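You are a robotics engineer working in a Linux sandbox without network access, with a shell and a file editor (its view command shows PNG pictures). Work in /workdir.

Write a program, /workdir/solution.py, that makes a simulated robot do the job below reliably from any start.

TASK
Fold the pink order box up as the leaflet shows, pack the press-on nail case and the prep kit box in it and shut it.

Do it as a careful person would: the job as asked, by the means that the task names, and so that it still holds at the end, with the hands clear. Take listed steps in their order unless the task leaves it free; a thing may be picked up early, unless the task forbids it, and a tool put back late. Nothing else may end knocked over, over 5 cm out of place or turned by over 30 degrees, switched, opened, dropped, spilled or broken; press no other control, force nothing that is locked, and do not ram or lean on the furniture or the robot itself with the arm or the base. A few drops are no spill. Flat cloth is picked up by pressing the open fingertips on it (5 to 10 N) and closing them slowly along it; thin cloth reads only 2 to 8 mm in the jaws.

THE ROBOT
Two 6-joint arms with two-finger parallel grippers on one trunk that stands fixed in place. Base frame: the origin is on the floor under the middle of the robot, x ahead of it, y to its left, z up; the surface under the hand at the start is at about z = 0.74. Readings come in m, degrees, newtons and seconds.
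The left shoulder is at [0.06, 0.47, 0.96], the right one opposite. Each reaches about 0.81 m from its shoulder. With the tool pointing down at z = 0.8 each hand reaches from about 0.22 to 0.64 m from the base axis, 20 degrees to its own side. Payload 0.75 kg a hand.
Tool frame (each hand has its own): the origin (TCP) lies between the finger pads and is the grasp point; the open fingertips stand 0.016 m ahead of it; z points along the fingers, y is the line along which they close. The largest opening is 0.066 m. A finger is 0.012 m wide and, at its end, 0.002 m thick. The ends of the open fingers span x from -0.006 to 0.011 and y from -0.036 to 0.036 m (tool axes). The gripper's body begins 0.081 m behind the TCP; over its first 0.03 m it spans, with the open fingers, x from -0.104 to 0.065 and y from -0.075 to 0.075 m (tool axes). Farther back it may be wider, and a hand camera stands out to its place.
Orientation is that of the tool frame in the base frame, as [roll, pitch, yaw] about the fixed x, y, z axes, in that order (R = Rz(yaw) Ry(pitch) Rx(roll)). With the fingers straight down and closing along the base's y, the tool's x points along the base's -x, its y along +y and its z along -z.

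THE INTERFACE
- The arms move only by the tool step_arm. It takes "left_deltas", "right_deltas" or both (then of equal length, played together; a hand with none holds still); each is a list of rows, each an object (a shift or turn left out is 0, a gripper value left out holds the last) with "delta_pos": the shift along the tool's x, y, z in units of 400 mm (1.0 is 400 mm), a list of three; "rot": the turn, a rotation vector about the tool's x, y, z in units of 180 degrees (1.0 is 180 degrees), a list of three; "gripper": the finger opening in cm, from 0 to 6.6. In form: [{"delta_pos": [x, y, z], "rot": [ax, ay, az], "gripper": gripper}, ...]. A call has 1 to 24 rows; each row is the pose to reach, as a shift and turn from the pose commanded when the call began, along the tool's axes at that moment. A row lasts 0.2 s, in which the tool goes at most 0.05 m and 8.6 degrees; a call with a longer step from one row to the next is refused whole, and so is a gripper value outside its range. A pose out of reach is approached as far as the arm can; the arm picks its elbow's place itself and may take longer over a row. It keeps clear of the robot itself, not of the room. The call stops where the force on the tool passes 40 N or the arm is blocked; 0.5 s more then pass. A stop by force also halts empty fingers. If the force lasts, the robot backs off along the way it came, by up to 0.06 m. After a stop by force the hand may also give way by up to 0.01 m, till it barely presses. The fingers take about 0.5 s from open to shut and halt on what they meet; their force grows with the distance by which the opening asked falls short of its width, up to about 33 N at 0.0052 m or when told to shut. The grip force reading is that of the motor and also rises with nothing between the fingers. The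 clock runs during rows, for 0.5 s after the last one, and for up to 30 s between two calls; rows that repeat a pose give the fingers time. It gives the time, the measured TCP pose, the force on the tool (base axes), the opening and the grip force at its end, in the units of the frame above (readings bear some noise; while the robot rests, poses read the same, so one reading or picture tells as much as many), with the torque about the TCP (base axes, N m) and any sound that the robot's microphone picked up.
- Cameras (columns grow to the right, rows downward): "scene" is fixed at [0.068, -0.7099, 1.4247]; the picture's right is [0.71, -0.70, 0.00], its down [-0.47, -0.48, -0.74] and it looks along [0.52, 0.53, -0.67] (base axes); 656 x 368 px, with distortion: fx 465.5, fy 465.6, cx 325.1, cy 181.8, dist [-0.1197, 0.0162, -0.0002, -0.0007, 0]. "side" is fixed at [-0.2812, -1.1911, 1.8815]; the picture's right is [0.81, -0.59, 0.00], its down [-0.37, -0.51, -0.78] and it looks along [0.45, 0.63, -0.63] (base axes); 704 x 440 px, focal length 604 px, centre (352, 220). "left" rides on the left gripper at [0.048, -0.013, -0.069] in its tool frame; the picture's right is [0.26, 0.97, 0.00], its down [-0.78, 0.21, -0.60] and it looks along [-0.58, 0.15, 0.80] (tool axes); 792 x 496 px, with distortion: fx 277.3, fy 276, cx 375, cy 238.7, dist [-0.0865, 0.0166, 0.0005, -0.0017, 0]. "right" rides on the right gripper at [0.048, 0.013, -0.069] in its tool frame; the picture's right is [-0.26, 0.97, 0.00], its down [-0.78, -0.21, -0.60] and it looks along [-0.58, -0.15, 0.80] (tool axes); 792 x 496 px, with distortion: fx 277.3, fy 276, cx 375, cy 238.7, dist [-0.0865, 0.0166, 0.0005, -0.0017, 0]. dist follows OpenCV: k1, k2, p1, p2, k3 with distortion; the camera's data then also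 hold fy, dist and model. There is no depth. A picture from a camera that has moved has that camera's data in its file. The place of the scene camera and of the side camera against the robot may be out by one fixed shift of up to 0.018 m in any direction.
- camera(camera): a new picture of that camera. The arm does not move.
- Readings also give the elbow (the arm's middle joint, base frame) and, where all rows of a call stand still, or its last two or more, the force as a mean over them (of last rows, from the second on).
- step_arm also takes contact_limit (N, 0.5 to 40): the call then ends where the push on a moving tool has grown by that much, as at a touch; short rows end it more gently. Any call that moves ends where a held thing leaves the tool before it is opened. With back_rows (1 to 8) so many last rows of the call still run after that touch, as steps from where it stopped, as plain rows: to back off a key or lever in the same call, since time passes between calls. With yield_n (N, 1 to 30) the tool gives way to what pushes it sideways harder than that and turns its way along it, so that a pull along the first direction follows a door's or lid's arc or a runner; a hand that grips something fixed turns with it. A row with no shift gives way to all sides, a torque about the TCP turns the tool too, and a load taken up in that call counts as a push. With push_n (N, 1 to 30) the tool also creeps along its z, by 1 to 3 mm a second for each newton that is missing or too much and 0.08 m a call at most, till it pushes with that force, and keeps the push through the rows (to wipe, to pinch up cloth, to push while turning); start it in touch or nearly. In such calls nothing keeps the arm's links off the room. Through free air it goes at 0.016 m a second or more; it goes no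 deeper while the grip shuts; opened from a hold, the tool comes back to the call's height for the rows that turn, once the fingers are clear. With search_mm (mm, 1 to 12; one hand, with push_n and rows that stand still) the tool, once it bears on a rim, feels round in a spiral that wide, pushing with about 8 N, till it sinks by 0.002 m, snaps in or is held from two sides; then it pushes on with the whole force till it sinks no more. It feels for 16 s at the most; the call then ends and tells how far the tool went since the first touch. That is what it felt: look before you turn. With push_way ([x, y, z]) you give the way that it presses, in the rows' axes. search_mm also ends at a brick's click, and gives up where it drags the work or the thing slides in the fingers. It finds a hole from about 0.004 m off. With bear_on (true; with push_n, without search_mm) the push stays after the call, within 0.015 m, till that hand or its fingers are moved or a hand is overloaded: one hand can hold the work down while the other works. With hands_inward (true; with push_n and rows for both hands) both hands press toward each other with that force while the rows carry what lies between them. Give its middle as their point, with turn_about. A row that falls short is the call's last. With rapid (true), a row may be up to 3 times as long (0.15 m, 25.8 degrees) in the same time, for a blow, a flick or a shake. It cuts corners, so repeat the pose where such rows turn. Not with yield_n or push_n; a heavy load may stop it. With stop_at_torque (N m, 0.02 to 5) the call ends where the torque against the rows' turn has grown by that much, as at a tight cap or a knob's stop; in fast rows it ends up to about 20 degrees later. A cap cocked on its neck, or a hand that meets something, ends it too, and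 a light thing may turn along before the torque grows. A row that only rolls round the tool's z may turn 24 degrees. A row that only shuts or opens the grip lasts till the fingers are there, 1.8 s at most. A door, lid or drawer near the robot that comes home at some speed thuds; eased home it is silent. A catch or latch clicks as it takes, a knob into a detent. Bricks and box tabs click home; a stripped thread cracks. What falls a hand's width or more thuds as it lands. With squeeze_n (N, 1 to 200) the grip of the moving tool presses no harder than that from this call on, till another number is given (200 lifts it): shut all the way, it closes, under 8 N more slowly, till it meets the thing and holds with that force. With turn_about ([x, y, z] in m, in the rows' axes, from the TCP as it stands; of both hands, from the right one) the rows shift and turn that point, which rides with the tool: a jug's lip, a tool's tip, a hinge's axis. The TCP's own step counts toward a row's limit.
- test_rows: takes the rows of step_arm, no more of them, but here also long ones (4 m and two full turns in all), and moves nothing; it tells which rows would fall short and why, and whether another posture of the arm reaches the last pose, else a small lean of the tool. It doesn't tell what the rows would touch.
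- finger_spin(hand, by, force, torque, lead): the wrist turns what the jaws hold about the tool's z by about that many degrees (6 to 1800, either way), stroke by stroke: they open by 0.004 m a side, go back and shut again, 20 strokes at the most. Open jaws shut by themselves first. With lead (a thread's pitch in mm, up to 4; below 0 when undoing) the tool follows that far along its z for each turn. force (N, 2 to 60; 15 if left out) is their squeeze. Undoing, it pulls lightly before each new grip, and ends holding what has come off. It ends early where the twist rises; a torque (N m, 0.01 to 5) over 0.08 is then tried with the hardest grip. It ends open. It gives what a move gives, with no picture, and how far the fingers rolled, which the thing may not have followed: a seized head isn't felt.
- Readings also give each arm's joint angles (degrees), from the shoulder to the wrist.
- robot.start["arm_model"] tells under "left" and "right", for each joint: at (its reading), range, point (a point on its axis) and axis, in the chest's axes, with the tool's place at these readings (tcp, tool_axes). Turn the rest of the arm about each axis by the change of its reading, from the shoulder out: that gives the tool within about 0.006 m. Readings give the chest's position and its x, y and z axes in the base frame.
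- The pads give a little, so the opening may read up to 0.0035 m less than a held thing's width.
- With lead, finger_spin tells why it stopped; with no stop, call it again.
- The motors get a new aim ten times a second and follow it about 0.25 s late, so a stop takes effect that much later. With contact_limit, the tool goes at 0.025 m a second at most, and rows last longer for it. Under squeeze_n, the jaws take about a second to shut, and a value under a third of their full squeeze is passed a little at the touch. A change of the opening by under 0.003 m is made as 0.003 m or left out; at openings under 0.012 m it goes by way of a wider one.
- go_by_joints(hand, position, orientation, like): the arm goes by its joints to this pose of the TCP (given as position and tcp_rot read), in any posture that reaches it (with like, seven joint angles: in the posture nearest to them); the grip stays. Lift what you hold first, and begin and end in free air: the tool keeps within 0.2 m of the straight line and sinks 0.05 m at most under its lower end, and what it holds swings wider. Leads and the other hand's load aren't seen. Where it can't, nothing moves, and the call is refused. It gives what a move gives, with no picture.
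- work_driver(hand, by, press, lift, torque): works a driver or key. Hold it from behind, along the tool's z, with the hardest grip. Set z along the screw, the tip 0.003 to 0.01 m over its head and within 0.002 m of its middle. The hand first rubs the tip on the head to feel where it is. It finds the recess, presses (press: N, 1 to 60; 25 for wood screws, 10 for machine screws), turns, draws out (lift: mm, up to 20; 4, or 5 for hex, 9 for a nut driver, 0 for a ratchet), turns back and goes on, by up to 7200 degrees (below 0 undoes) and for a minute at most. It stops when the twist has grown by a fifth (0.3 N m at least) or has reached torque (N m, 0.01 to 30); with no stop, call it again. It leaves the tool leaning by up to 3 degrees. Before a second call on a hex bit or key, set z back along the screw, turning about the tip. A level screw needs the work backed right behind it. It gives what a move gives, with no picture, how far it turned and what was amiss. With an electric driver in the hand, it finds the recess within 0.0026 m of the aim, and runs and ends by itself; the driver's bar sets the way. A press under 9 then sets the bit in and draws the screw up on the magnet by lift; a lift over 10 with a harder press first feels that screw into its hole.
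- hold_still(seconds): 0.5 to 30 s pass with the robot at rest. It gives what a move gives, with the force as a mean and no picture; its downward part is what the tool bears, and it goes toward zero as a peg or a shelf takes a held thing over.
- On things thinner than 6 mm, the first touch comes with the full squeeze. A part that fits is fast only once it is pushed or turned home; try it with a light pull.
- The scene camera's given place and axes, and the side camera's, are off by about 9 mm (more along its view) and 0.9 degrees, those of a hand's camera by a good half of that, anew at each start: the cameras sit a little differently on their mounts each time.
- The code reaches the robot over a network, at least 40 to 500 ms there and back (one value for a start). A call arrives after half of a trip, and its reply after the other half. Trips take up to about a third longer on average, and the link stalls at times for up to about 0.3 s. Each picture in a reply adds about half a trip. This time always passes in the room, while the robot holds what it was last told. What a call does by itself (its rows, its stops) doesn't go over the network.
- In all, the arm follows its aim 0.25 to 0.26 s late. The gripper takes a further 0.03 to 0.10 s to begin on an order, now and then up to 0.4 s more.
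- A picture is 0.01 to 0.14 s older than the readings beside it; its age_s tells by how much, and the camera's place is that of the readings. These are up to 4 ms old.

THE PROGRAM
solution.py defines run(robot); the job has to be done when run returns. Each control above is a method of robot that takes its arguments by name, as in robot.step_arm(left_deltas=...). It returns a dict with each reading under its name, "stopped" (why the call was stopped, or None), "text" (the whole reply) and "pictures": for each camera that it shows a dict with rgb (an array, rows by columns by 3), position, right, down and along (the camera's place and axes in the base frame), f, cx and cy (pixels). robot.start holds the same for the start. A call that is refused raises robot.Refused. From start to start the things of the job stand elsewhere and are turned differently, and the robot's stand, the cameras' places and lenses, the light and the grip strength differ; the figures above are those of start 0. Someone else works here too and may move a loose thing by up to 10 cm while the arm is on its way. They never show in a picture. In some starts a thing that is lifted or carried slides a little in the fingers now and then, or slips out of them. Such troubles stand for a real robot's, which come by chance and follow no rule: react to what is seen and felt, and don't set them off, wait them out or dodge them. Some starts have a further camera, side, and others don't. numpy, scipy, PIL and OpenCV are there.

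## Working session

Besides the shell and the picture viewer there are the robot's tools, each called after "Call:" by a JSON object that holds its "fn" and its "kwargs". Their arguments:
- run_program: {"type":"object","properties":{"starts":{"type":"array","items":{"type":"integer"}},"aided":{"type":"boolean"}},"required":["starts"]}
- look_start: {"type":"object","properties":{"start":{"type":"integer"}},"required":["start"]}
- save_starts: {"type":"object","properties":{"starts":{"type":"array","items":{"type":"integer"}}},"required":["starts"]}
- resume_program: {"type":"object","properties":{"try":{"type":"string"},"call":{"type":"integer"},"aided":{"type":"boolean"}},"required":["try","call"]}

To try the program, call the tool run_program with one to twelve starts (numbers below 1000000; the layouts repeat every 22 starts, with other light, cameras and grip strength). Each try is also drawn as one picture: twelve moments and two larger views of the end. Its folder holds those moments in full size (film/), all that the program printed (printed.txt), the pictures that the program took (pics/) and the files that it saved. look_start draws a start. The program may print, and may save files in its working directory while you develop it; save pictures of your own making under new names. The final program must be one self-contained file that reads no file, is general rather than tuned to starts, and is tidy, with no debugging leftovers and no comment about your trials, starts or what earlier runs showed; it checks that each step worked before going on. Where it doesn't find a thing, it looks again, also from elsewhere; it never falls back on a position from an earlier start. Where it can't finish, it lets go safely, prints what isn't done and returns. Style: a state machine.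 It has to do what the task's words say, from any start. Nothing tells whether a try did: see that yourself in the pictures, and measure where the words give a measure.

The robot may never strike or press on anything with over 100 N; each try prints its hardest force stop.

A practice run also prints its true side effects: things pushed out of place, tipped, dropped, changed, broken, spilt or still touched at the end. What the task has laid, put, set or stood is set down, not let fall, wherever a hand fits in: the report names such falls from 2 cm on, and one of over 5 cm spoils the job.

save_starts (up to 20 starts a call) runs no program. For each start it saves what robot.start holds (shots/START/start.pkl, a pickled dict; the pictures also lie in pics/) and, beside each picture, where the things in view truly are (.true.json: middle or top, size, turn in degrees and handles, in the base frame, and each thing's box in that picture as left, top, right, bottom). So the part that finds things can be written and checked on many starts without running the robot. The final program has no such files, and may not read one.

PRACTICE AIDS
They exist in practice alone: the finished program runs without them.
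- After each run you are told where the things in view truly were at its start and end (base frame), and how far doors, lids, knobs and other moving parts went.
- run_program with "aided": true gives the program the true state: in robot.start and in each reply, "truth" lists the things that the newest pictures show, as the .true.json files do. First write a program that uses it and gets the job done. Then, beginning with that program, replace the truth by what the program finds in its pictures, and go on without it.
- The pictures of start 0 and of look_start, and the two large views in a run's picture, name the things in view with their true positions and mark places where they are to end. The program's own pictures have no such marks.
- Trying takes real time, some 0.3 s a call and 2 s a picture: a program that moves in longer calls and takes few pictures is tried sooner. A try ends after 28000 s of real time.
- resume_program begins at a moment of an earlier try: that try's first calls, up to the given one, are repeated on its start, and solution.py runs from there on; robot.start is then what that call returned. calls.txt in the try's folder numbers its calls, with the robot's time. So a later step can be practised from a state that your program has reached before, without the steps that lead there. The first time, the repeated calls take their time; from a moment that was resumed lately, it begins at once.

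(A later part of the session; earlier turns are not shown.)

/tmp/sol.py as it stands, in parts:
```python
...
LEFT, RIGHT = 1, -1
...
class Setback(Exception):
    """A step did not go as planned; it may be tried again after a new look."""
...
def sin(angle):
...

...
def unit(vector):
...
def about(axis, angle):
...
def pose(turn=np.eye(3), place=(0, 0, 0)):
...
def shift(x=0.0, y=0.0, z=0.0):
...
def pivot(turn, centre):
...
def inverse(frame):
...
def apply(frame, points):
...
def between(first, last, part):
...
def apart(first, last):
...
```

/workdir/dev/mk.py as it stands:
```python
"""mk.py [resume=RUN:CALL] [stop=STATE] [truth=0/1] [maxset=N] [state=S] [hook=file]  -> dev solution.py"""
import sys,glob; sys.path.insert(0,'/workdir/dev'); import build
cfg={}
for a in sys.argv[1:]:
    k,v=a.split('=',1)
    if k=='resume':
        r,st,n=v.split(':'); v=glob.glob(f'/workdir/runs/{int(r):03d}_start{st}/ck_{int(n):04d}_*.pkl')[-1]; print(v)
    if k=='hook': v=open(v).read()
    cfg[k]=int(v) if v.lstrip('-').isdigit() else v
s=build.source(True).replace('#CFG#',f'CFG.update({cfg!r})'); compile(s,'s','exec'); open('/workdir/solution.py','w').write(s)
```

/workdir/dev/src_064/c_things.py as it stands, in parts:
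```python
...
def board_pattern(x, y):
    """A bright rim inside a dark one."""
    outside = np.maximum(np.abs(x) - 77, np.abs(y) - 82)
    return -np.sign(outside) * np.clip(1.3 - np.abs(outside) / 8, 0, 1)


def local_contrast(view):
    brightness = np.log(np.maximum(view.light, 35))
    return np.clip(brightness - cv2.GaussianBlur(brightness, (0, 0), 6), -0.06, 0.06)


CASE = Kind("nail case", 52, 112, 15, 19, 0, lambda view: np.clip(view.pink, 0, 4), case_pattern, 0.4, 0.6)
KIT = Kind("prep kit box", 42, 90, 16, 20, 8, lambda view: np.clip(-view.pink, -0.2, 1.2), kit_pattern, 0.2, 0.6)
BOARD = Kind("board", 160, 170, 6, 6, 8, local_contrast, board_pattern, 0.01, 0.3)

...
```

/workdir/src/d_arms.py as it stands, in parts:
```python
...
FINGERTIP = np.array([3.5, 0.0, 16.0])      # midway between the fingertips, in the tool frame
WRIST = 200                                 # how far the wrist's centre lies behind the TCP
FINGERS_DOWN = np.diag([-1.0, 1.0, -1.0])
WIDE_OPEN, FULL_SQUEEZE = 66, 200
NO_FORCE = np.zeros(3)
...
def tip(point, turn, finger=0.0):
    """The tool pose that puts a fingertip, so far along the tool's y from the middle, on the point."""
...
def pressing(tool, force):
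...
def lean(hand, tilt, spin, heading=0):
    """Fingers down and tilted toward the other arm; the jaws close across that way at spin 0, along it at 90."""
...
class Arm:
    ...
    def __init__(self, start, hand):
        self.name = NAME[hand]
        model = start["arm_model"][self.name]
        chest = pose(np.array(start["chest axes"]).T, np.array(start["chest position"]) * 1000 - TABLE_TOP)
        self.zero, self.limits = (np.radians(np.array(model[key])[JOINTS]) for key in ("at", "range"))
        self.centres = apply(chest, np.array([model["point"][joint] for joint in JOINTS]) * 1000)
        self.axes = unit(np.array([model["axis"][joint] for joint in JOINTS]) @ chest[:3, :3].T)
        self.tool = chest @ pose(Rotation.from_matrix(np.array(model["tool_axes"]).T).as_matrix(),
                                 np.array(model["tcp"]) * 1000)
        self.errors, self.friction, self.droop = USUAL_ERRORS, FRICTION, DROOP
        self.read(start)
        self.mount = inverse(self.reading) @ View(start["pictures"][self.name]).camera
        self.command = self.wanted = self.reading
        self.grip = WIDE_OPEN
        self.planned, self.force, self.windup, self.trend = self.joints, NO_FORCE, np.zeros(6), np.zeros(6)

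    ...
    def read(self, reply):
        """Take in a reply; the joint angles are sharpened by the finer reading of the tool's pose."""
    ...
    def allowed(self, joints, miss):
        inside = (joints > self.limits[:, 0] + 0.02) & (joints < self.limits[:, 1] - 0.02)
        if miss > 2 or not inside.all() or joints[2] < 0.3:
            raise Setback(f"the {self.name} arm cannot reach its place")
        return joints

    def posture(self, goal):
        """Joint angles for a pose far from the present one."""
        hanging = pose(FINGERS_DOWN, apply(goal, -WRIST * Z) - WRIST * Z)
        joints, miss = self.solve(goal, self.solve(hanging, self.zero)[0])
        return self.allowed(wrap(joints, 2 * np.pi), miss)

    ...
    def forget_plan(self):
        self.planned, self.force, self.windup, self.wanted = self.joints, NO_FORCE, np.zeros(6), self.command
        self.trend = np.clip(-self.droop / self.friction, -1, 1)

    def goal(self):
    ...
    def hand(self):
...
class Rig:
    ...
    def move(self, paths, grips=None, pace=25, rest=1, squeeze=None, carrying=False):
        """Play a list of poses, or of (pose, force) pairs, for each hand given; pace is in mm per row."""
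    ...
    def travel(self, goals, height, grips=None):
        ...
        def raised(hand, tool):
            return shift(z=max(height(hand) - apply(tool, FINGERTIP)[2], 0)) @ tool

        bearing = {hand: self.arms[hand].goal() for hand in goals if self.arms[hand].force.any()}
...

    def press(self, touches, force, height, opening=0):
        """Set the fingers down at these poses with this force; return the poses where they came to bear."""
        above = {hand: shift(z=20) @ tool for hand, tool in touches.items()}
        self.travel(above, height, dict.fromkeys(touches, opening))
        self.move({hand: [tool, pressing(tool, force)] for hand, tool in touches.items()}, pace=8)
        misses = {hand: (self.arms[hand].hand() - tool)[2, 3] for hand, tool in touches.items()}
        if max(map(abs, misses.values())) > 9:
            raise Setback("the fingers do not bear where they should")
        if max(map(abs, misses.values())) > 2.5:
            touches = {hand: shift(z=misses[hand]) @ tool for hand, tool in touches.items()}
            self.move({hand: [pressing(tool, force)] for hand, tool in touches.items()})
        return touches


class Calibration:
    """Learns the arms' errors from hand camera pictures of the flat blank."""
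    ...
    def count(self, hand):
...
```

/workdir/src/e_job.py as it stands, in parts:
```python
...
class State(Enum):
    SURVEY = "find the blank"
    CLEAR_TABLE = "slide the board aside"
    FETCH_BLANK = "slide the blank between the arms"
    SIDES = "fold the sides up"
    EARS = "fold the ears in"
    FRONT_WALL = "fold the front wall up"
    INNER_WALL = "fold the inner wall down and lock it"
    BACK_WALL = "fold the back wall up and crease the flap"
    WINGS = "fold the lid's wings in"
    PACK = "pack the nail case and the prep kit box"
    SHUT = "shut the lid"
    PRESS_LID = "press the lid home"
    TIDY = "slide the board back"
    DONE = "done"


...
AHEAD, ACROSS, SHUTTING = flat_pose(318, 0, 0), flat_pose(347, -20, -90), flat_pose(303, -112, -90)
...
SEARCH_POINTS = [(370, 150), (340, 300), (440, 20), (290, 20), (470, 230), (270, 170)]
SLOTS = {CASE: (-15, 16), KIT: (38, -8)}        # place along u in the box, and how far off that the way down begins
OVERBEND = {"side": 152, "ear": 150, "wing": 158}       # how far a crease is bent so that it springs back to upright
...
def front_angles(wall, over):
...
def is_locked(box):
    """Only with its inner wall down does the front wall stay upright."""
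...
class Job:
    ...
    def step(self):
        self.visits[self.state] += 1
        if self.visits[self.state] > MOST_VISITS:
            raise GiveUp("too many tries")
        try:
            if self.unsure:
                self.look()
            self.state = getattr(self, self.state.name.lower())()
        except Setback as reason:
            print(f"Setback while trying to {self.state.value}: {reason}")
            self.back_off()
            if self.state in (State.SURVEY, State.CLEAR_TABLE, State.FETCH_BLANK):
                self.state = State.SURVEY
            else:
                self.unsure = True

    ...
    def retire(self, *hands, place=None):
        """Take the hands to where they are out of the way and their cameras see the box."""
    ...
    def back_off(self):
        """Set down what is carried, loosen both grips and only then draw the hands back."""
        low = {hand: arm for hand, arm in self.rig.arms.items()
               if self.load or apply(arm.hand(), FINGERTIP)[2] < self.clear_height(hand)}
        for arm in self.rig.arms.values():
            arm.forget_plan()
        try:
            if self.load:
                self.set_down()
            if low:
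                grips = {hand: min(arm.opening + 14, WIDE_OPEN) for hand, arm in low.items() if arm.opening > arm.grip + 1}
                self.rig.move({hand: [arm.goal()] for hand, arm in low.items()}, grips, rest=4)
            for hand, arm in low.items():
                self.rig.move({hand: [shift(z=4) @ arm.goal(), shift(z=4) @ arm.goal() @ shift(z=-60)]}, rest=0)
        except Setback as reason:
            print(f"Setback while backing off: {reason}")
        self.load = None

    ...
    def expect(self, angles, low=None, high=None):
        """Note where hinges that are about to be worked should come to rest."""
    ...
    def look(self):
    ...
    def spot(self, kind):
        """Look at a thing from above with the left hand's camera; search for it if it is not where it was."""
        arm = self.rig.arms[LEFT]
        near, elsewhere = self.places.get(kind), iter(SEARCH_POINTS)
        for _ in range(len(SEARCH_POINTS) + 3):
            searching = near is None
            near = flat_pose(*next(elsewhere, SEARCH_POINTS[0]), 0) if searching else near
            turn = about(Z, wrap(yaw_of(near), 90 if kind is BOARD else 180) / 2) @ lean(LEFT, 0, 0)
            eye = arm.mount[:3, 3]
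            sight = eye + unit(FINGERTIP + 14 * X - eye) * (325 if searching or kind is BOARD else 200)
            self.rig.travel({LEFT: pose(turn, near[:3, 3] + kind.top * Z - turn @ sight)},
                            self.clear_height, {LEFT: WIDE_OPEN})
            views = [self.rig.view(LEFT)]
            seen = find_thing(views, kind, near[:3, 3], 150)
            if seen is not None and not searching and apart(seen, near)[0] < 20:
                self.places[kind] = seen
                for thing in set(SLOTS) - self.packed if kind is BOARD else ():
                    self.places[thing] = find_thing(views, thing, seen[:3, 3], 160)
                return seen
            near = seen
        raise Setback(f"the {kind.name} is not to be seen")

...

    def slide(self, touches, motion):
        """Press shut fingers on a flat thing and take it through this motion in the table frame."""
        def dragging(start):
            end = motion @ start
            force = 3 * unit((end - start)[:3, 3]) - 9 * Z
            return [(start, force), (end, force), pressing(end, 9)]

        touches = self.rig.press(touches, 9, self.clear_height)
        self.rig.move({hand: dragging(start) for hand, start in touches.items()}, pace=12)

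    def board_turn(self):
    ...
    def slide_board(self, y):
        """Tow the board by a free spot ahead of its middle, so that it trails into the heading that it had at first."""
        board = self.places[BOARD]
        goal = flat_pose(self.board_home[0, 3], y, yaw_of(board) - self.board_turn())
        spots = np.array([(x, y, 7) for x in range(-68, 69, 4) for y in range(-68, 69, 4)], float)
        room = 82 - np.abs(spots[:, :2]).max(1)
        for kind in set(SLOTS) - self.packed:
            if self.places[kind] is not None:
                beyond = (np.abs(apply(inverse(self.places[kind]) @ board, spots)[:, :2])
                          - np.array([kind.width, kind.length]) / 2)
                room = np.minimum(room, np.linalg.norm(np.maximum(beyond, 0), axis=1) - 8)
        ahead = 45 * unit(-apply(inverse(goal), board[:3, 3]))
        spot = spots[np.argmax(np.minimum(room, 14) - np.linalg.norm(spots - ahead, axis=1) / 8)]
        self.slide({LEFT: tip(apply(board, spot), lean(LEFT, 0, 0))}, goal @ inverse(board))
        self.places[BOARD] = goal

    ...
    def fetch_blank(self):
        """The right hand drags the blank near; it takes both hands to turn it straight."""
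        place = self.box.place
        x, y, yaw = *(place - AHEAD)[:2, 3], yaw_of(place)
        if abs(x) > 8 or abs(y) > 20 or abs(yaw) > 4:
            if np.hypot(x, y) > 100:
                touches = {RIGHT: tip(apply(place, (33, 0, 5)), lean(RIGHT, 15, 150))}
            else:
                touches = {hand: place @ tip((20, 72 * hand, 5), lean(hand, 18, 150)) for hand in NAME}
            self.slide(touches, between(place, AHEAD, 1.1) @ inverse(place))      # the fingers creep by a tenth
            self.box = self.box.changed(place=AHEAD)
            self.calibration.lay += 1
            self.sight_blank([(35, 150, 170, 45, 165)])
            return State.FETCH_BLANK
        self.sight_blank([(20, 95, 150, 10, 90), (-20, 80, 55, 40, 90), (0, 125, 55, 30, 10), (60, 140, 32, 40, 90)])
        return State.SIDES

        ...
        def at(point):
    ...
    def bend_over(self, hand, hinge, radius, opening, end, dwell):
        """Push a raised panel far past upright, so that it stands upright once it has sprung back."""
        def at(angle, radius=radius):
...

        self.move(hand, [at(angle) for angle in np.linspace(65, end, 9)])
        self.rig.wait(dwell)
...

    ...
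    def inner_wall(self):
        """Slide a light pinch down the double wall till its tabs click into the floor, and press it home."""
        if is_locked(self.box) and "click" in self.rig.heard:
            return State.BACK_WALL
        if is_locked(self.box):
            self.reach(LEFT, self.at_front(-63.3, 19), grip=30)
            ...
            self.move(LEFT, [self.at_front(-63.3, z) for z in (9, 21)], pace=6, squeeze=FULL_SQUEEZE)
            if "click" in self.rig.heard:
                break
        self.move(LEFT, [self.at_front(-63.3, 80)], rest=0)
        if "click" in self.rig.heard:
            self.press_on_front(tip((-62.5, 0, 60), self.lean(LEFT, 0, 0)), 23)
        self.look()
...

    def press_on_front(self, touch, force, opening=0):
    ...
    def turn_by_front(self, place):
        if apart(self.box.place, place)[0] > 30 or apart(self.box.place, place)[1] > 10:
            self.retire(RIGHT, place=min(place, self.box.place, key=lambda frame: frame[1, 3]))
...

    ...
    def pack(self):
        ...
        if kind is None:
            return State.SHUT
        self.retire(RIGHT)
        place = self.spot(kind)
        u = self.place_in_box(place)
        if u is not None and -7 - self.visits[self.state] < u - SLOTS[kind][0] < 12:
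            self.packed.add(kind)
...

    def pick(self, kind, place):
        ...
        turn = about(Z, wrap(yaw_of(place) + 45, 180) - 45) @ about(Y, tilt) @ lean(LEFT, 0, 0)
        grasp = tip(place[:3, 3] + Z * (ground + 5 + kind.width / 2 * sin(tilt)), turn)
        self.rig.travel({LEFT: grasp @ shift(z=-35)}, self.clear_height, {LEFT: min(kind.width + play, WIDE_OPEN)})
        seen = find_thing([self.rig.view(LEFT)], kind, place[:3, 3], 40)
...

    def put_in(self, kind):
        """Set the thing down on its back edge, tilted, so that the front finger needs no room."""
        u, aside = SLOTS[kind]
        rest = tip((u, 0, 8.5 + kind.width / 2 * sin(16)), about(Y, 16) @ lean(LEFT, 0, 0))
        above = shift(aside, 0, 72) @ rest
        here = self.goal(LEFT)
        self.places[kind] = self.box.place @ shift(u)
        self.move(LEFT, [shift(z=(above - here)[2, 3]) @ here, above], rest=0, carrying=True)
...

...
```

```bash
cd /workdir; cp -r src dev/src_065; python3 - <<'E'
def sub(f,a,b):
    s=open(f).read(); assert s.count(a)==1,(f,a,s.count(a)); open(f,'w').write(s.replace(a,b))
c='src/c_things.py'; d='src/d_arms.py'; e='src/e_job.py'
sub(c,'np.abs(x) - 77, np.abs(y) - 82','np.abs(x) - 79, np.abs(y) - 84')
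sub(c,'np.abs(outside) / 8','np.abs(outside) / 12')
sub(c,'np.clip(brightness - cv2.GaussianBlur(brightness, (0, 0), 6), -0.06, 0.06)','np.clip(brightness - cv2.GaussianBlur(brightness, (0, 0), 10), -0.1, 0.1)')
sub(c,'6, 6, 8, local_contrast, board_pattern, 0.01, 0.3)','6, 6, 14, local_contrast, board_pattern, 0.2, 0.135)')
sub(d,'''        self.centres = apply(chest,''','''        self.limits += [0.02, -0.02]
        self.limits[2, 0] = 0.3         # a straighter elbow cannot be steered
        self.centres = apply(chest,''')
sub(d,'''        inside = (joints > self.limits[:, 0] + 0.02) & (joints < self.limits[:, 1] - 0.02)
        if miss > 2 or not inside.all() or joints[2] < 0.3:
''','''        if miss > 2 or (joints != np.clip(joints, *self.limits.T)).any():
''')
sub(d,'''    def posture(self, goal):''','''    def eased(self, tool):
        """The pose, leaned about the fingertips toward the shoulder as far as it takes to reach it with ease."""
        for _ in range(20):
            away = apply(tool, -WRIST * Z) - self.centres[1]
            if np.linalg.norm(away) > EASY_REACH:
                tool = pivot(about(unit(np.cross(tool[:3, 2], away)), 2), apply(tool, FINGERTIP)) @ tool
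        return tool

    def posture(self, goal):''')
sub(d,'''FINGERS_DOWN =''','''EASY_REACH = 590                            # of the wrist's centre from the shoulder
FINGERS_DOWN =''')
sub(d,'''        self.planned, self.force, self.windup, self.wanted = self.joints, NO_FORCE, np.zeros(6), self.command
''','''        self.planned = np.clip(self.joints, *(self.limits + [0.01, -0.01]).T)
        self.force, self.windup, self.wanted = NO_FORCE, np.zeros(6), self.command
''')
sub(d,'''            return shift(z=max(height(hand) - apply(tool, FINGERTIP)[2], 0)) @ tool
''','''            return self.arms[hand].eased(shift(z=max(height(hand) - apply(tool, FINGERTIP)[2], 0)) @ tool)
''')
sub(d,'''        self.move({hand: [tool, pressing(tool, force)] for hand, tool in touches.items()}, pace=8)
        misses = {hand: (self.arms[hand].hand() - tool)[2, 3] for hand, tool in touches.items()}
        if max(map(abs, misses.values())) > 9:
            raise Setback("the fingers do not bear where they should")
        if max(map(abs, misses.values())) > 2.5:
            touches = {hand: shift(z=misses[hand]) @ tool for hand, tool in touches.items()}
            self.move({hand: [pressing(tool, force)] for hand, tool in touches.items()})
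        return touches
''','''        self.move({hand: [tool, pressing(tool, force)] for hand, tool in touches.items()}, pace=8)
        for _ in range(4):
            misses = {hand: (self.arms[hand].hand() - tool)[2, 3] for hand, tool in touches.items()}
            if max(map(abs, misses.values())) > doubt:
                raise Setback("the fingers do not bear where they should")
            if max(map(abs, misses.values())) < 2.5:
                break
            touches = {hand: shift(z=misses[hand]) @ tool for hand, tool in touches.items()}
            self.move({hand: [pressing(tool, force)] for hand, tool in touches.items()})
        return touches
''')
sub(d,'def press(self, touches, force, height, opening=0):','def press(self, touches, force, height, opening=0, doubt=9):')
sub(e,'''    def slide(self, touches, motion):
        """Press shut fingers on a flat thing and take it through this motion in the table frame."""
        def dragging(start):
            end = motion @ start
            force = 3 * unit((end - start)[:3, 3]) - 9 * Z
            return [(start, force), (end, force), pressing(end, 9)]

        touches = self.rig.press(touches, 9, self.clear_height)
        self.rig.move({hand: dragging(start) for hand, start in touches.items()}, pace=12)
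''','''    def slide(self, touches, motion, force):
        """Press shut fingers on a flat thing and take it through this motion in the table frame."""
        def dragging(start, end):
            push = force * (unit((end - start)[:3, 3]) / 3 - Z)
            return [(start, push), (end, push), pressing(end, force)]

        arms = self.rig.arms
        touches = {hand: arms[hand].eased(tool) for hand, tool in touches.items()}
        touches = self.rig.press(touches, force, self.clear_height, doubt=13)
        self.rig.move({hand: dragging(tool, arms[hand].eased(motion @ tool)) for hand, tool in touches.items()}, pace=12)
''')
sub(e,'lean(LEFT, 0, 0))}, goal @ inverse(board))','lean(LEFT, 0, 0))}, goal @ inverse(board), 13)')
sub(e,'between(place, AHEAD, 1.1) @ inverse(place))      #','between(place, AHEAD, 1.1) @ inverse(place), 9)      #')
sub(e,'''{LEFT: pose(turn, near[:3, 3] + kind.top * Z - turn @ sight)},''','''{LEFT: arm.eased(pose(turn, near[:3, 3] + kind.top * Z - turn @ sight))},''')
sub(e,'''                self.rig.move({hand: [shift(z=4) @ arm.goal(), shift(z=4) @ arm.goal() @ shift(z=-60)]}, rest=0)
''','''                lifted = shift(z=4) @ arm.goal()
                self.rig.move({hand: [lifted, arm.eased(lifted @ shift(z=-60))]}, rest=0)
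''')
sub(e,'''    BACK_WALL = "fold''','''    PRESS_WALL = "press the front wall home"
    BACK_WALL = "fold''')
sub(e,'''        """Slide a light pinch down the double wall till its tabs click into the floor, and press it home."""
        if is_locked(self.box) and "click" in self.rig.heard:
            return State.BACK_WALL
''','''        """Slide a light pinch down the double wall till its tabs click into the floor."""
        if is_locked(self.box) and "click" in self.rig.heard:
            return State.PRESS_WALL
''')
sub(e,'''        if "click" in self.rig.heard:
            self.press_on_front(tip((-62.5, 0, 60), self.lean(LEFT, 0, 0)), 23)
        self.look()
        return State.INNER_WALL
''','''        self.look()
        return State.INNER_WALL

    def press_wall(self):
        self.press_on_front(tip((-62.5, 0, 60), self.lean(LEFT, 0, 0)), 23)
        self.expect(front_angles(90, 180), low=5, high=105)
        self.look()
        return State.BACK_WALL if is_locked(self.box) else State.INNER_WALL
''')
sub(e,'''        grasp = tip(place[:3, 3] + Z * (ground + 5 + kind.width / 2 * sin(tilt)), turn)
''','''        grasp = self.rig.arms[LEFT].eased(tip(place[:3, 3] + Z * (ground + 5 + kind.width / 2 * sin(tilt)), turn))
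''')
sub(e,'''        u, aside = SLOTS[kind]
        rest = tip((u, 0, 8.5''','''        u, v, aside = SLOTS[kind]
        rest = tip((u, v, 8.5''')
sub(e,'self.box.place @ shift(u)','self.box.place @ shift(u, v)')
sub(e,'SLOTS = {CASE: (-15, 16), KIT: (38, -8)}        # place along u in the box, and how far off that the way down begins','SLOTS = {CASE: (-15, 0, 16), KIT: (38, 20, -8)}     # u and v in the box, and how far off in u the way down begins')
sub(e,'''            return State.SHUT
        self.retire(RIGHT)
        place = self.spot(kind)''','''            return State.SHUT
        if self.turn_by_front(AHEAD):
            return State.PACK
        self.retire(RIGHT)
        place = self.spot(kind)''')
sub(e,'if apart(self.box.place, place)[0] > 30 or','if apart(self.box.place, place)[0] > 20 or')
E
grep -n "is_locked\|front wall" src/b_vision.py | head -20; sed -n '/^def recognise_box/,$p' src/b_vision.py; cd dev; ONLY="NONE" python3 dry2.py 7 | tail -3;  ONLY="NONE" python3 dry2.py 0 | tail -3
```

```text
def recognise_box(views, box, spans):
    """The box as the pictures show it, or None. The spans give the range of each hinge that may have turned far."""
    def merit(fit):
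        return fit.support + coverage(fit.views, fit.box)

    def fit_from(guess):
        rough = [refine_box(views, start, (20, 12, 8, 5), hinge_slack=1.5)
                 for start in (guess, locate_box(views, guess, 130, 15))]
        guess = max(rough, key=merit).box.changed({name: guess.angles[name] for name in spans})
        for name, span in [*spans.items()] * 2:
            guess = search_hinge(views, guess, name, span)
        return refine_box(views, guess, (8, 5, 4, 3))

    guesses = [box.changed({name: part * box.angles[name] for name in spans}) for part in (1, 0.5, 0)]
    best = max(map(fit_from, guesses if spans else [box]), key=merit)
    return best.box if best.share > 0.45 and best.support > 120 else None
The box is folded, packed and shut.
{'SURVEY': 14, 'CLEAR_TABLE': 30, 'FETCH_BLANK': 55, 'SIDES': 141, 'EARS': 187, 'FRONT_WALL': 51, 'INNER_WALL': 50, 'PRESS_WALL': 34, 'BACK_WALL': 57, 'WINGS': 123, 'PACK': 59, 'SHUT': 107, 'PRESS_LID': 22, 'TIDY': 46} 978
The box is folded, packed and shut.
{'SURVEY': 14, 'CLEAR_TABLE': 30, 'FETCH_BLANK': 54, 'SIDES': 141, 'EARS': 187, 'FRONT_WALL': 51, 'INNER_WALL': 50, 'PRESS_WALL': 34, 'BACK_WALL': 57, 'WINGS': 123, 'PACK': 59, 'SHUT': 107, 'PRESS_LID': 22, 'TIDY': 46} 977
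```

```bash
cd /workdir; python3 - <<'E'
def sub(f,a,b):
    s=open(f).read(); assert s.count(a)==1,(f,a,s.count(a)); open(f,'w').write(s.replace(a,b))
sub('src/e_job.py','[at(angle) for angle in np.linspace(65, end, 9)]','[at(end - (end - 65) * left ** 2) for left in np.linspace(1, 0, 20)]')
E
python3 dev/mk.py truth=0 maxset=8
```

```text
(no output)
```

Call:
{"fn": "run_program", "kwargs": {"starts": [7,104,100,107,220,224,225,226,231,233,236,239], "aided": true}}

```text
start 7: the program ran to its end; ended at 1272 s after 400 calls; force stops 0; side effects: none; picture: runs/066_start7/film.png
truly, at the start (base frame, m): pink order box middle [0.401, -0.261, 0.741], turned -86.0 degrees; press-on nail case middle [0.337, 0.04, 0.754], turned -87.0 degrees; pink order box inside top [0.403, -0.261, 0.743], turned -86.0 degrees; prep kit box middle [0.411, 0.04, 0.754], turned -95.0 degrees; order board middle [0.375, 0.04, 0.743], turned -90.0 degrees; pink order box right side middle [0.409, -0.376, 0.741], turned to -0.0 degrees (shut 90.0, open 0.0); pink order box right back ear middle [0.501, -0.37, 0.741], turned to 0.0 degrees (shut 90.0, open 0.0); pink order box left side middle [0.394, -0.146, 0.741], turned to -0.0 degrees (shut 90.0, open 0.0); pink order box left front ear middle [0.302, -0.152, 0.741], turned to -0.0 degrees (shut 90.0, open 0.0); pink order box right front ear middle [0.316, -0.382, 0.741], turned to -0.0 degrees (shut 90.0, open 0.0); pink order box back wall middle [0.497, -0.255, 0.741], turned to -0.0 degrees (shut 90.0, open 0.0); pink order box right lid wing middle [0.596, -0.352, 0.741], turned to 0.0 degrees (shut 90.0, open 0.0); pink order box left back ear middle [0.487, -0.14, 0.741], turned to 0.0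 degrees (shut 90.0, open 0.0); pink order box front wall middle [0.306, -0.267, 0.741], turned to -0.0 degrees (shut 90.0, open 0.0); pink order box lid middle [0.586, -0.249, 0.741], turned to -0.0 degrees (shut 90.0, open 0.0); pink order box wall top middle [0.275, -0.269, 0.741], turned to -0.0 degrees (shut 90.0, open 0.0)
truly, at the end (base frame, m): pink order box middle [0.309, -0.112, 0.741], turned 180.0 degrees; press-on nail case middle [0.311, -0.096, 0.751], turned 180.0 degrees; pink order box inside top [0.309, -0.113, 0.743], turned 180.0 degrees; prep kit box middle [0.327, -0.148, 0.751], turned 180.0 degrees; pink order box wall top middle [0.309, -0.048, 0.799], turned to 87.6 degrees (shut 90.0, open 0.0); pink order box front wall middle [0.309, -0.045, 0.77], turned to 89.5 degrees (shut 90.0, open 0.0); pink order box lid flap middle [0.309, -0.057, 0.776], turned to 88.1 degrees (shut 90.0, open 0.0); pink order box inner wall middle [0.309, -0.052, 0.771], turned to 91.7 degrees (shut 90.0, open 0.0); pink order box back wall middle [0.309, -0.18, 0.77], turned to 87.8 degrees (shut 90.0, open 0.0); pink order box right front ear middle [0.252, -0.048, 0.77], turned to 89.6 degrees (shut 90.0, open 0.0); pink order box left front ear middle [0.366, -0.048, 0.77], turned to 89.6 degrees (shut 90.0, open 0.0); pink order box left back ear middle [0.366, -0.175, 0.77], turned to 89.5 degrees (shut 90.0, open 0.0); order board middle [0.376, 0.061, 0.743], turned -90.0 degrees; pink order box right back ear middle [0.252, -0.175, 0.77], turned to 89.5 degrees (shut 90.0, open 0.0); pink order box lid middle [0.309, -0.119, 0.799], turned to 91.6 degrees (shut 90.0, open 0.0); pink order box right lid wing middle [0.229, -0.116, 0.778], turned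 to 94.6 degrees (shut 90.0, open 0.0)
truly, parts that move: pink order box right side turns from 90 (shut) to 0 (open) degrees: -0 at the start, -0 to 153.3 on the way, 90 at the end; pink order box right back ear turns from 90 (shut) to 0 (open) degrees: 0 at the start, -53.6 to 149.1 on the way, 89.5 at the end; pink order box left side turns from 90 (shut) to 0 (open) degrees: -0 at the start, -0 to 151.7 on the way, 89.7 at the end; pink order box left front ear turns from 90 (shut) to 0 (open) degrees: -0 at the start, -47.9 to 147 on the way, 89.6 at the end; pink order box right front ear turns from 90 (shut) to 0 (open) degrees: -0 at the start, -53.6 to 149.4 on the way, 89.6 at the end; pink order box back wall turns from 90 (shut) to 0 (open) degrees: -0 at the start, -1.5 to 90.5 on the way, 87.8 at the end; pink order box right lid wing turns from 90 (shut) to 0 (open) degrees: 0 at the start, 0 to 158.8 on the way, 94.6 at the end; pink order box left back ear turns from 90 (shut) to 0 (open) degrees: 0 at the start, -47.9 to 145.7 on the way, 89.5 at the end
The box is folded, packed and shut.

start 104: the program ran to its end; ended at 1104 s after 377 calls; force stops 0; side effects: none; picture: runs/066_start104/film.png
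truly, at the start (base frame, m): pink order box middle [0.321, -0.055, 0.741], turned -88.0 degrees; press-on nail case middle [0.287, 0.24, 0.754], turned -87.0 degrees; pink order box inside top [0.323, -0.055, 0.743], turned -88.0 degrees; prep kit box middle [0.361, 0.24, 0.754], turned -95.0 degrees; order board middle [0.325, 0.24, 0.743], turned -90.0 degrees; pink order box front wall middle [0.226, -0.058, 0.741], turned to -0.0 degrees (shut 90.0, open 0.0); pink order box wall top middle [0.194, -0.059, 0.741], turned to -0.0 degrees (shut 90.0, open 0.0); pink order box left side middle [0.317, 0.06, 0.741], turned to -0.0 degrees (shut 90.0, open 0.0); pink order box left front ear middle [0.225, 0.057, 0.741], turned to -0.0 degrees (shut 90.0, open 0.0); pink order box inner wall middle [0.162, -0.06, 0.741], turned to -0.0 degrees (shut 90.0, open 0.0); pink order box left back ear middle [0.41, 0.063, 0.741], turned to 0.0 degrees (shut 90.0, open 0.0); pink order box back wall middle [0.416, -0.052, 0.741], turned to -0.0 degrees (shut 90.0, open 0.0); pink order box right side middle [0.325, -0.17, 0.741], turned to -0.0 degrees (shut 90.0, open 0.0); pink order box right front ear middle [0.232, -0.173, 0.741], turned to -0.0 degrees (shut 90.0, open 0.0); pink order box left lid wing middle [0.506, 0.054, 0.741], turned to 0.0 degrees (shut 90.0, open 0.0); pink order box right back ear middle [0.417, -0.167, 0.741], turned to 0.0 degrees (shut 90.0, open 0.0)
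truly, at the end (base frame, m): pink order box middle [0.306, -0.111, 0.741], turned 180.0 degrees; press-on nail case middle [0.309, -0.096, 0.751], turned -180.0 degrees; pink order box inside top [0.306, -0.113, 0.743], turned 180.0 degrees; prep kit box middle [0.324, -0.148, 0.751], turned -180.0 degrees; pink order box wall top middle [0.306, -0.047, 0.799], turned to 86.7 degrees (shut 90.0, open 0.0); pink order box front wall middle [0.306, -0.044, 0.77], turned to 89.5 degrees (shut 90.0, open 0.0); pink order box back wall middle [0.305, -0.179, 0.77], turned to 87.8 degrees (shut 90.0, open 0.0); pink order box lid flap middle [0.306, -0.056, 0.776], turned to 88.1 degrees (shut 90.0, open 0.0); pink order box inner wall middle [0.306, -0.051, 0.771], turned to 92.6 degrees (shut 90.0, open 0.0); pink order box right front ear middle [0.249, -0.047, 0.77], turned to 89.6 degrees (shut 90.0, open 0.0); pink order box left front ear middle [0.363, -0.048, 0.77], turned to 89.6 degrees (shut 90.0, open 0.0); pink order box left back ear middle [0.362, -0.175, 0.77], turned to 89.5 degrees (shut 90.0, open 0.0); pink order box right back ear middle [0.248, -0.174, 0.77], turned to 89.5 degrees (shut 90.0, open 0.0); pink order box lid middle [0.306, -0.118, 0.799], turned to 91.6 degrees (shut 90.0, open 0.0); pink order box left lid wing middle [0.386, -0.115, 0.778], turned to 94.2 degrees (shut 90.0, open 0.0); pink order box right lid wing middle [0.225, -0.114, 0.778], turned to 94.5 degrees (shut 90.0, open 0.0)
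truly, parts that move: pink order box front wall turns from 90 (shut) to 0 (open) degrees: -0 at the start, -0.7 to 90.5 on the way, 89.5 at the end; pink order box wall top turns from 90 (shut) to 0 (open) degrees: -0 at the start, -0.2 to 98.4 on the way, 86.7 at the end; pink order box left side turns from 90 (shut) to 0 (open) degrees: -0 at the start, -0 to 153.9 on the way, 90.3 at the end; pink order box left front ear turns from 90 (shut) to 0 (open) degrees: -0 at the start, -55.4 to 145.3 on the way, 89.6 at the end; pink order box inner wall turns from 90 (shut) to 0 (open) degrees: -0 at the start, -0 to 110.1 on the way, 92.6 at the end; pink order box left back ear turns from 90 (shut) to 0 (open) degrees: 0 at the start, -55.3 to 146.7 on the way, 89.5 at the end; pink order box back wall turns from 90 (shut) to 0 (open) degrees: -0 at the start, -2.2 to 90.5 on the way, 87.8 at the end; pink order box right side turns from 90 (shut) to 0 (open) degrees: -0 at the start, -0 to 152 on the way, 90.2 at the end
The box is folded, packed and shut.

start 100: the program ran to its end; ended at 1067 s after 374 calls; force stops 0; side effects: none; picture: runs/066_start100/film.png
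truly, at the start (base frame, m): pink order box middle [0.358, -0.155, 0.741], turned -87.0 degrees; press-on nail case middle [0.287, 0.14, 0.754], turned -87.0 degrees; pink order box inside top [0.36, -0.155, 0.743], turned -87.0 degrees; prep kit box middle [0.361, 0.14, 0.754], turned -95.0 degrees; order board middle [0.325, 0.14, 0.743], turned -90.0 degrees; pink order box left side middle [0.353, -0.04, 0.741], turned to -0.0 degrees (shut 90.0, open 0.0); pink order box left front ear middle [0.261, -0.044, 0.741], turned to -0.0 degrees (shut 90.0, open 0.0); pink order box left back ear middle [0.446, -0.036, 0.741], turned to 0.0 degrees (shut 90.0, open 0.0); pink order box front wall middle [0.263, -0.159, 0.741], turned to -0.0 degrees (shut 90.0, open 0.0); pink order box wall top middle [0.231, -0.161, 0.741], turned to -0.0 degrees (shut 90.0, open 0.0); pink order box inner wall middle [0.2, -0.162, 0.741], turned to -0.0 degrees (shut 90.0, open 0.0); pink order box back wall middle [0.453, -0.151, 0.741], turned to -0.0 degrees (shut 90.0, open 0.0); pink order box right side middle [0.363, -0.27, 0.741], turned to -0.0 degrees (shut 90.0, open 0.0); pink order box right front ear middle [0.271, -0.274, 0.741], turned to -0.0 degrees (shut 90.0, open 0.0); pink order box left lid wing middle [0.542, -0.044, 0.741], turned to 0.0 degrees (shut 90.0, open 0.0); pink order box right back ear middle [0.456, -0.266, 0.741], turned to 0.0 degrees (shut 90.0, open 0.0)
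truly, at the end (base frame, m): pink order box middle [0.313, -0.112, 0.741], turned 180.0 degrees; press-on nail case middle [0.314, -0.098, 0.751], turned -179.0 degrees; pink order box inside top [0.313, -0.113, 0.743], turned 180.0 degrees; prep kit box middle [0.329, -0.148, 0.751], turned -179.0 degrees; pink order box wall top middle [0.314, -0.048, 0.799], turned to 87.2 degrees (shut 90.0, open 0.0); pink order box front wall middle [0.314, -0.045, 0.77], turned to 89.5 degrees (shut 90.0, open 0.0); pink order box back wall middle [0.313, -0.179, 0.77], turned to 87.8 degrees (shut 90.0, open 0.0); pink order box lid flap middle [0.314, -0.056, 0.776], turned to 88.1 degrees (shut 90.0, open 0.0); pink order box inner wall middle [0.314, -0.052, 0.771], turned to 92.1 degrees (shut 90.0, open 0.0); pink order box left front ear middle [0.371, -0.048, 0.77], turned to 89.6 degrees (shut 90.0, open 0.0); pink order box right front ear middle [0.257, -0.048, 0.77], turned to 89.6 degrees (shut 90.0, open 0.0); pink order box right back ear middle [0.256, -0.175, 0.77], turned to 89.5 degrees (shut 90.0, open 0.0); pink order box left back ear middle [0.37, -0.175, 0.77], turned to 89.5 degrees (shut 90.0, open 0.0); pink order box lid middle [0.313, -0.119, 0.799], turned to 91.7 degrees (shut 90.0, open 0.0); order board middle [0.328, 0.147, 0.743], turned -90.0 degrees; pink order box right lid wing middle [0.232, -0.115, 0.778], turned to 92.2 degrees (shut 90.0, open 0.0)
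truly, parts that move: pink order box left side turns from 90 (shut) to 0 (open) degrees: -0 at the start, -0 to 150.8 on the way, 89.9 at the end; pink order box left front ear turns from 90 (shut) to 0 (open) degrees: -0 at the start, -44.4 to 145.4 on the way, 89.6 at the end; pink order box left back ear turns from 90 (shut) to 0 (open) degrees: 0 at the start, -44.4 to 146 on the way, 89.5 at the end; pink order box front wall turns from 90 (shut) to 0 (open) degrees: -0 at the start, -1.2 to 90.4 on the way, 89.5 at the end; pink order box wall top turns from 90 (shut) to 0 (open) degrees: -0 at the start, -0.1 to 98.3 on the way, 87.2 at the end; pink order box inner wall turns from 90 (shut) to 0 (open) degrees: -0 at the start, -0 to 109.7 on the way, 92.1 at the end; pink order box back wall turns from 90 (shut) to 0 (open) degrees: -0 at the start, -1.6 to 90.5 on the way, 87.8 at the end; pink order box right side turns from 90 (shut) to 0 (open) degrees: -0 at the start, -0 to 151.3 on the way, 89.9 at the end
The box is folded, packed and shut.

start 107: the program ran to its end; ended at 1852 s after 739 calls; force stops 6, the hardest at 99 N; side effects: order board was pushed out of place; picture: runs/066_start107/film.png
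truly, at the start (base frame, m): pink order box middle [0.343, -0.155, 0.741], turned -86.0 degrees; press-on nail case middle [0.287, 0.14, 0.754], turned -87.0 degrees; pink order box inside top [0.344, -0.155, 0.743], turned -86.0 degrees; prep kit box middle [0.361, 0.14, 0.754], turned -95.0 degrees; order board middle [0.325, 0.14, 0.743], turned -90.0 degrees; pink order box right side middle [0.351, -0.27, 0.741], turned to -0.0 degrees (shut 90.0, open 0.0); pink order box back wall middle [0.438, -0.148, 0.741], turned to -0.0 degrees (shut 90.0, open 0.0); pink order box right back ear middle [0.443, -0.263, 0.741], turned to 0.0 degrees (shut 90.0, open 0.0); pink order box right front ear middle [0.259, -0.276, 0.741], turned to -0.0 degrees (shut 90.0, open 0.0); pink order box front wall middle [0.248, -0.162, 0.741], turned to -0.0 degrees (shut 90.0, open 0.0); pink order box lid middle [0.527, -0.142, 0.741], turned to -0.0 degrees (shut 90.0, open 0.0); pink order box right lid wing middle [0.538, -0.244, 0.741], turned to 0.0 degrees (shut 90.0, open 0.0); pink order box left back ear middle [0.427, -0.034, 0.741], turned to 0.0 degrees (shut 90.0, open 0.0); pink order box left side middle [0.334, -0.04, 0.741], turned to -0.0 degrees (shut 90.0, open 0.0); pink order box wall top middle [0.216, -0.164, 0.741], turned to -0.0 degrees (shut 90.0, open 0.0); pink order box inner wall middle [0.185, -0.166, 0.741], turned to -0.0 degrees (shut 90.0, open 0.0)
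truly, at the end (base frame, m): pink order box middle [0.324, -0.109, 0.741], turned -178.0 degrees; press-on nail case middle [0.329, -0.097, 0.751], turned -178.0 degrees; pink order box inside top [0.324, -0.11, 0.743], turned -178.0 degrees; prep kit box middle [0.346, -0.145, 0.751], turned -178.0 degrees; pink order box lid flap middle [0.334, -0.334, 0.813], turned to 99.9 degrees (shut 90.0, open 0.0); pink order box right lid wing middle [0.252, -0.288, 0.792], turned to 96.5 degrees (shut 90.0, open 0.0); pink order box lid middle [0.332, -0.289, 0.771], turned to 12.9 degrees (shut 90.0, open 0.0); pink order box wall top middle [0.322, -0.045, 0.799], turned to 84.2 degrees (shut 90.0, open 0.0); pink order box left lid wing middle [0.413, -0.281, 0.792], turned to 91.7 degrees (shut 90.0, open 0.0); pink order box front wall middle [0.322, -0.042, 0.77], turned to 89.5 degrees (shut 90.0, open 0.0); pink order box inner wall middle [0.322, -0.049, 0.771], turned to 95.0 degrees (shut 90.0, open 0.0); pink order box right back ear middle [0.27, -0.177, 0.77], turned to 85.3 degrees (shut 90.0, open 0.0); pink order box left front ear middle [0.379, -0.043, 0.771], turned to 89.6 degrees (shut 90.0, open 0.0); pink order box back wall middle [0.328, -0.204, 0.745], turned to 7.8 degrees (shut 90.0, open 0.0); pink order box left back ear middle [0.386, -0.178, 0.77], turned to 72.0 degrees (shut 90.0, open 0.0); pink order box right front ear middle [0.265, -0.048, 0.77], turned to 89.6 degrees (shut 90.0, open 0.0)
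truly, parts that move: pink order box right side turns from 90 (shut) to 0 (open) degrees: -0 at the start, -0 to 152.1 on the way, 89.9 at the end; pink order box back wall turns from 90 (shut) to 0 (open) degrees: -0 at the start, -3.1 to 90.4 on the way, 7.8 at the end; pink order box right back ear turns from 90 (shut) to 0 (open) degrees: 0 at the start, -49.3 to 147.4 on the way, 85.3 at the end; pink order box right front ear turns from 90 (shut) to 0 (open) degrees: -0 at the start, -49.4 to 149.8 on the way, 89.6 at the end; pink order box front wall turns from 90 (shut) to 0 (open) degrees: -0 at the start, -10.2 to 90.4 on the way, 89.5 at the end; pink order box lid turns from 90 (shut) to 0 (open) degrees: -0 at the start, -1.2 to 43.3 on the way, 12.9 at the end; pink order box right lid wing turns from 90 (shut) to 0 (open) degrees: 0 at the start, 0 to 161 on the way, 96.5 at the end; pink order box left back ear turns from 90 (shut) to 0 (open) degrees: 0 at the start, -54.7 to 145.5 on the way, 72 at the end
Setback while trying to fold the sides up: stopped in row 4 (left hand): the force on the tool passed its limit at 49 N (the readings are from after the stop); 
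Setback while trying to shut the lid: stopped in row 5 (right hand): the force on the tool passed its limit at 58 N (the readings are from after the stop); the 
Setback while trying to shut the lid: stopped in row 5 (right hand): the force on the tool passed its limit at 99 N (the readings are from after the stop); the 
Setback while trying to shut the lid: stopped in row 6 (right hand): the force on the tool passed its limit at 82 N (the readings are from after the stop); the 
Setback while trying to shut the lid: stopped in row 5 (right hand): the force on the tool passed its limit at 46 N (the readings are from after the stop); the 
Setback while trying to shut the lid: stopped in row 5 (right hand): the force on the tool passed its limit at 54 N (the readings are from after the stop); the 
Stopped: too many tries. Not done: shut the lid; press the lid home; slide the board back

start 220: the program ran to its end; ended at 1221 s after 401 calls; force stops 0; side effects: none; picture: runs/066_start220/film.png
truly, at the start (base frame, m): pink order box middle [0.44, -0.261, 0.741], turned -95.0 degrees; press-on nail case middle [0.387, 0.04, 0.754], turned -87.0 degrees; pink order box inside top [0.442, -0.261, 0.743], turned -95.0 degrees; prep kit box middle [0.461, 0.04, 0.754], turned -95.0 degrees; pink order box right front ear middle [0.338, -0.367, 0.741], turned to -0.0 degrees (shut 90.0, open 0.0); pink order box right side middle [0.43, -0.375, 0.741], turned to -0.0 degrees (shut 90.0, open 0.0); pink order box front wall middle [0.345, -0.253, 0.741], turned to -0.0 degrees (shut 90.0, open 0.0); order board middle [0.425, 0.04, 0.743], turned -90.0 degrees; pink order box wall top middle [0.313, -0.25, 0.741], turned to -0.0 degrees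 (shut 90.0, open 0.0); pink order box inner wall middle [0.282, -0.247, 0.741], turned to -0.0 degrees (shut 90.0, open 0.0); pink order box right back ear middle [0.522, -0.383, 0.741], turned to 0.0 degrees (shut 90.0, open 0.0); pink order box back wall middle [0.535, -0.269, 0.741], turned to -0.0 degrees (shut 90.0, open 0.0); pink order box left front ear middle [0.357, -0.138, 0.741], turned to -0.0 degrees (shut 90.0, open 0.0); pink order box left side middle [0.45, -0.146, 0.741], turned to -0.0 degrees (shut 90.0, open 0.0); pink order box left back ear middle [0.542, -0.154, 0.741], turned to 0.0 degrees (shut 90.0, open 0.0); pink order box right lid wing middle [0.619, -0.38, 0.741], turned to 0.0 degrees (shut 90.0, open 0.0)
truly, at the end (base frame, m): pink order box middle [0.306, -0.108, 0.741], turned -180.0 degrees; press-on nail case middle [0.307, -0.091, 0.751], turned -179.0 degrees; pink order box inside top [0.306, -0.11, 0.743], turned -180.0 degrees; prep kit box middle [0.323, -0.145, 0.751], turned -180.0 degrees; pink order box wall top middle [0.305, -0.045, 0.799], turned to 87.2 degrees (shut 90.0, open 0.0); pink order box front wall middle [0.305, -0.041, 0.77], turned to 89.5 degrees (shut 90.0, open 0.0); pink order box back wall middle [0.306, -0.176, 0.77], turned to 87.7 degrees (shut 90.0, open 0.0); pink order box lid flap middle [0.305, -0.053, 0.776], turned to 88.1 degrees (shut 90.0, open 0.0); pink order box inner wall middle [0.305, -0.048, 0.771], turned to 92.1 degrees (shut 90.0, open 0.0); pink order box right front ear middle [0.248, -0.045, 0.77], turned to 89.6 degrees (shut 90.0, open 0.0); pink order box right back ear middle [0.249, -0.172, 0.77], turned to 89.5 degrees (shut 90.0, open 0.0); pink order box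 left front ear middle [0.362, -0.044, 0.77], turned to 89.6 degrees (shut 90.0, open 0.0); pink order box left back ear middle [0.363, -0.171, 0.77], turned to 89.5 degrees (shut 90.0, open 0.0); pink order box lid middle [0.306, -0.115, 0.799], turned to 91.6 degrees (shut 90.0, open 0.0); order board middle [0.427, 0.06, 0.743], turned -90.0 degrees; pink order box right lid wing middle [0.225, -0.113, 0.778], turned to 94.2 degrees (shut 90.0, open 0.0)
truly, parts that move: pink order box right front ear turns from 90 (shut) to 0 (open) degrees: -0 at the start, -51.6 to 149.8 on the way, 89.6 at the end; pink order box right side turns from 90 (shut) to 0 (open) degrees: -0 at the start, -0 to 152.7 on the way, 90 at the end; pink order box front wall turns from 90 (shut) to 0 (open) degrees: -0 at the start, -2.1 to 90.4 on the way, 89.5 at the end; pink order box wall top turns from 90 (shut) to 0 (open) degrees: -0 at the start, -0.1 to 98 on the way, 87.2 at the end; pink order box inner wall turns from 90 (shut) to 0 (open) degrees: -0 at the start, -0 to 109.6 on the way, 92.1 at the end; pink order box right back ear turns from 90 (shut) to 0 (open) degrees: 0 at the start, -51.5 to 148.1 on the way, 89.5 at the end; pink order box back wall turns from 90 (shut) to 0 (open) degrees: -0 at the start, -1.5 to 90.5 on the way, 87.7 at the end; pink order box left front ear turns from 90 (shut) to 0 (open) degrees: -0 at the start, -58.8 to 146.7 on the way, 89.6 at the end
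The box is folded, packed and shut.

start 224: the program ran to its end; ended at 1080 s after 398 calls; force stops 0; side effects: none; picture: runs/066_start224/film.png
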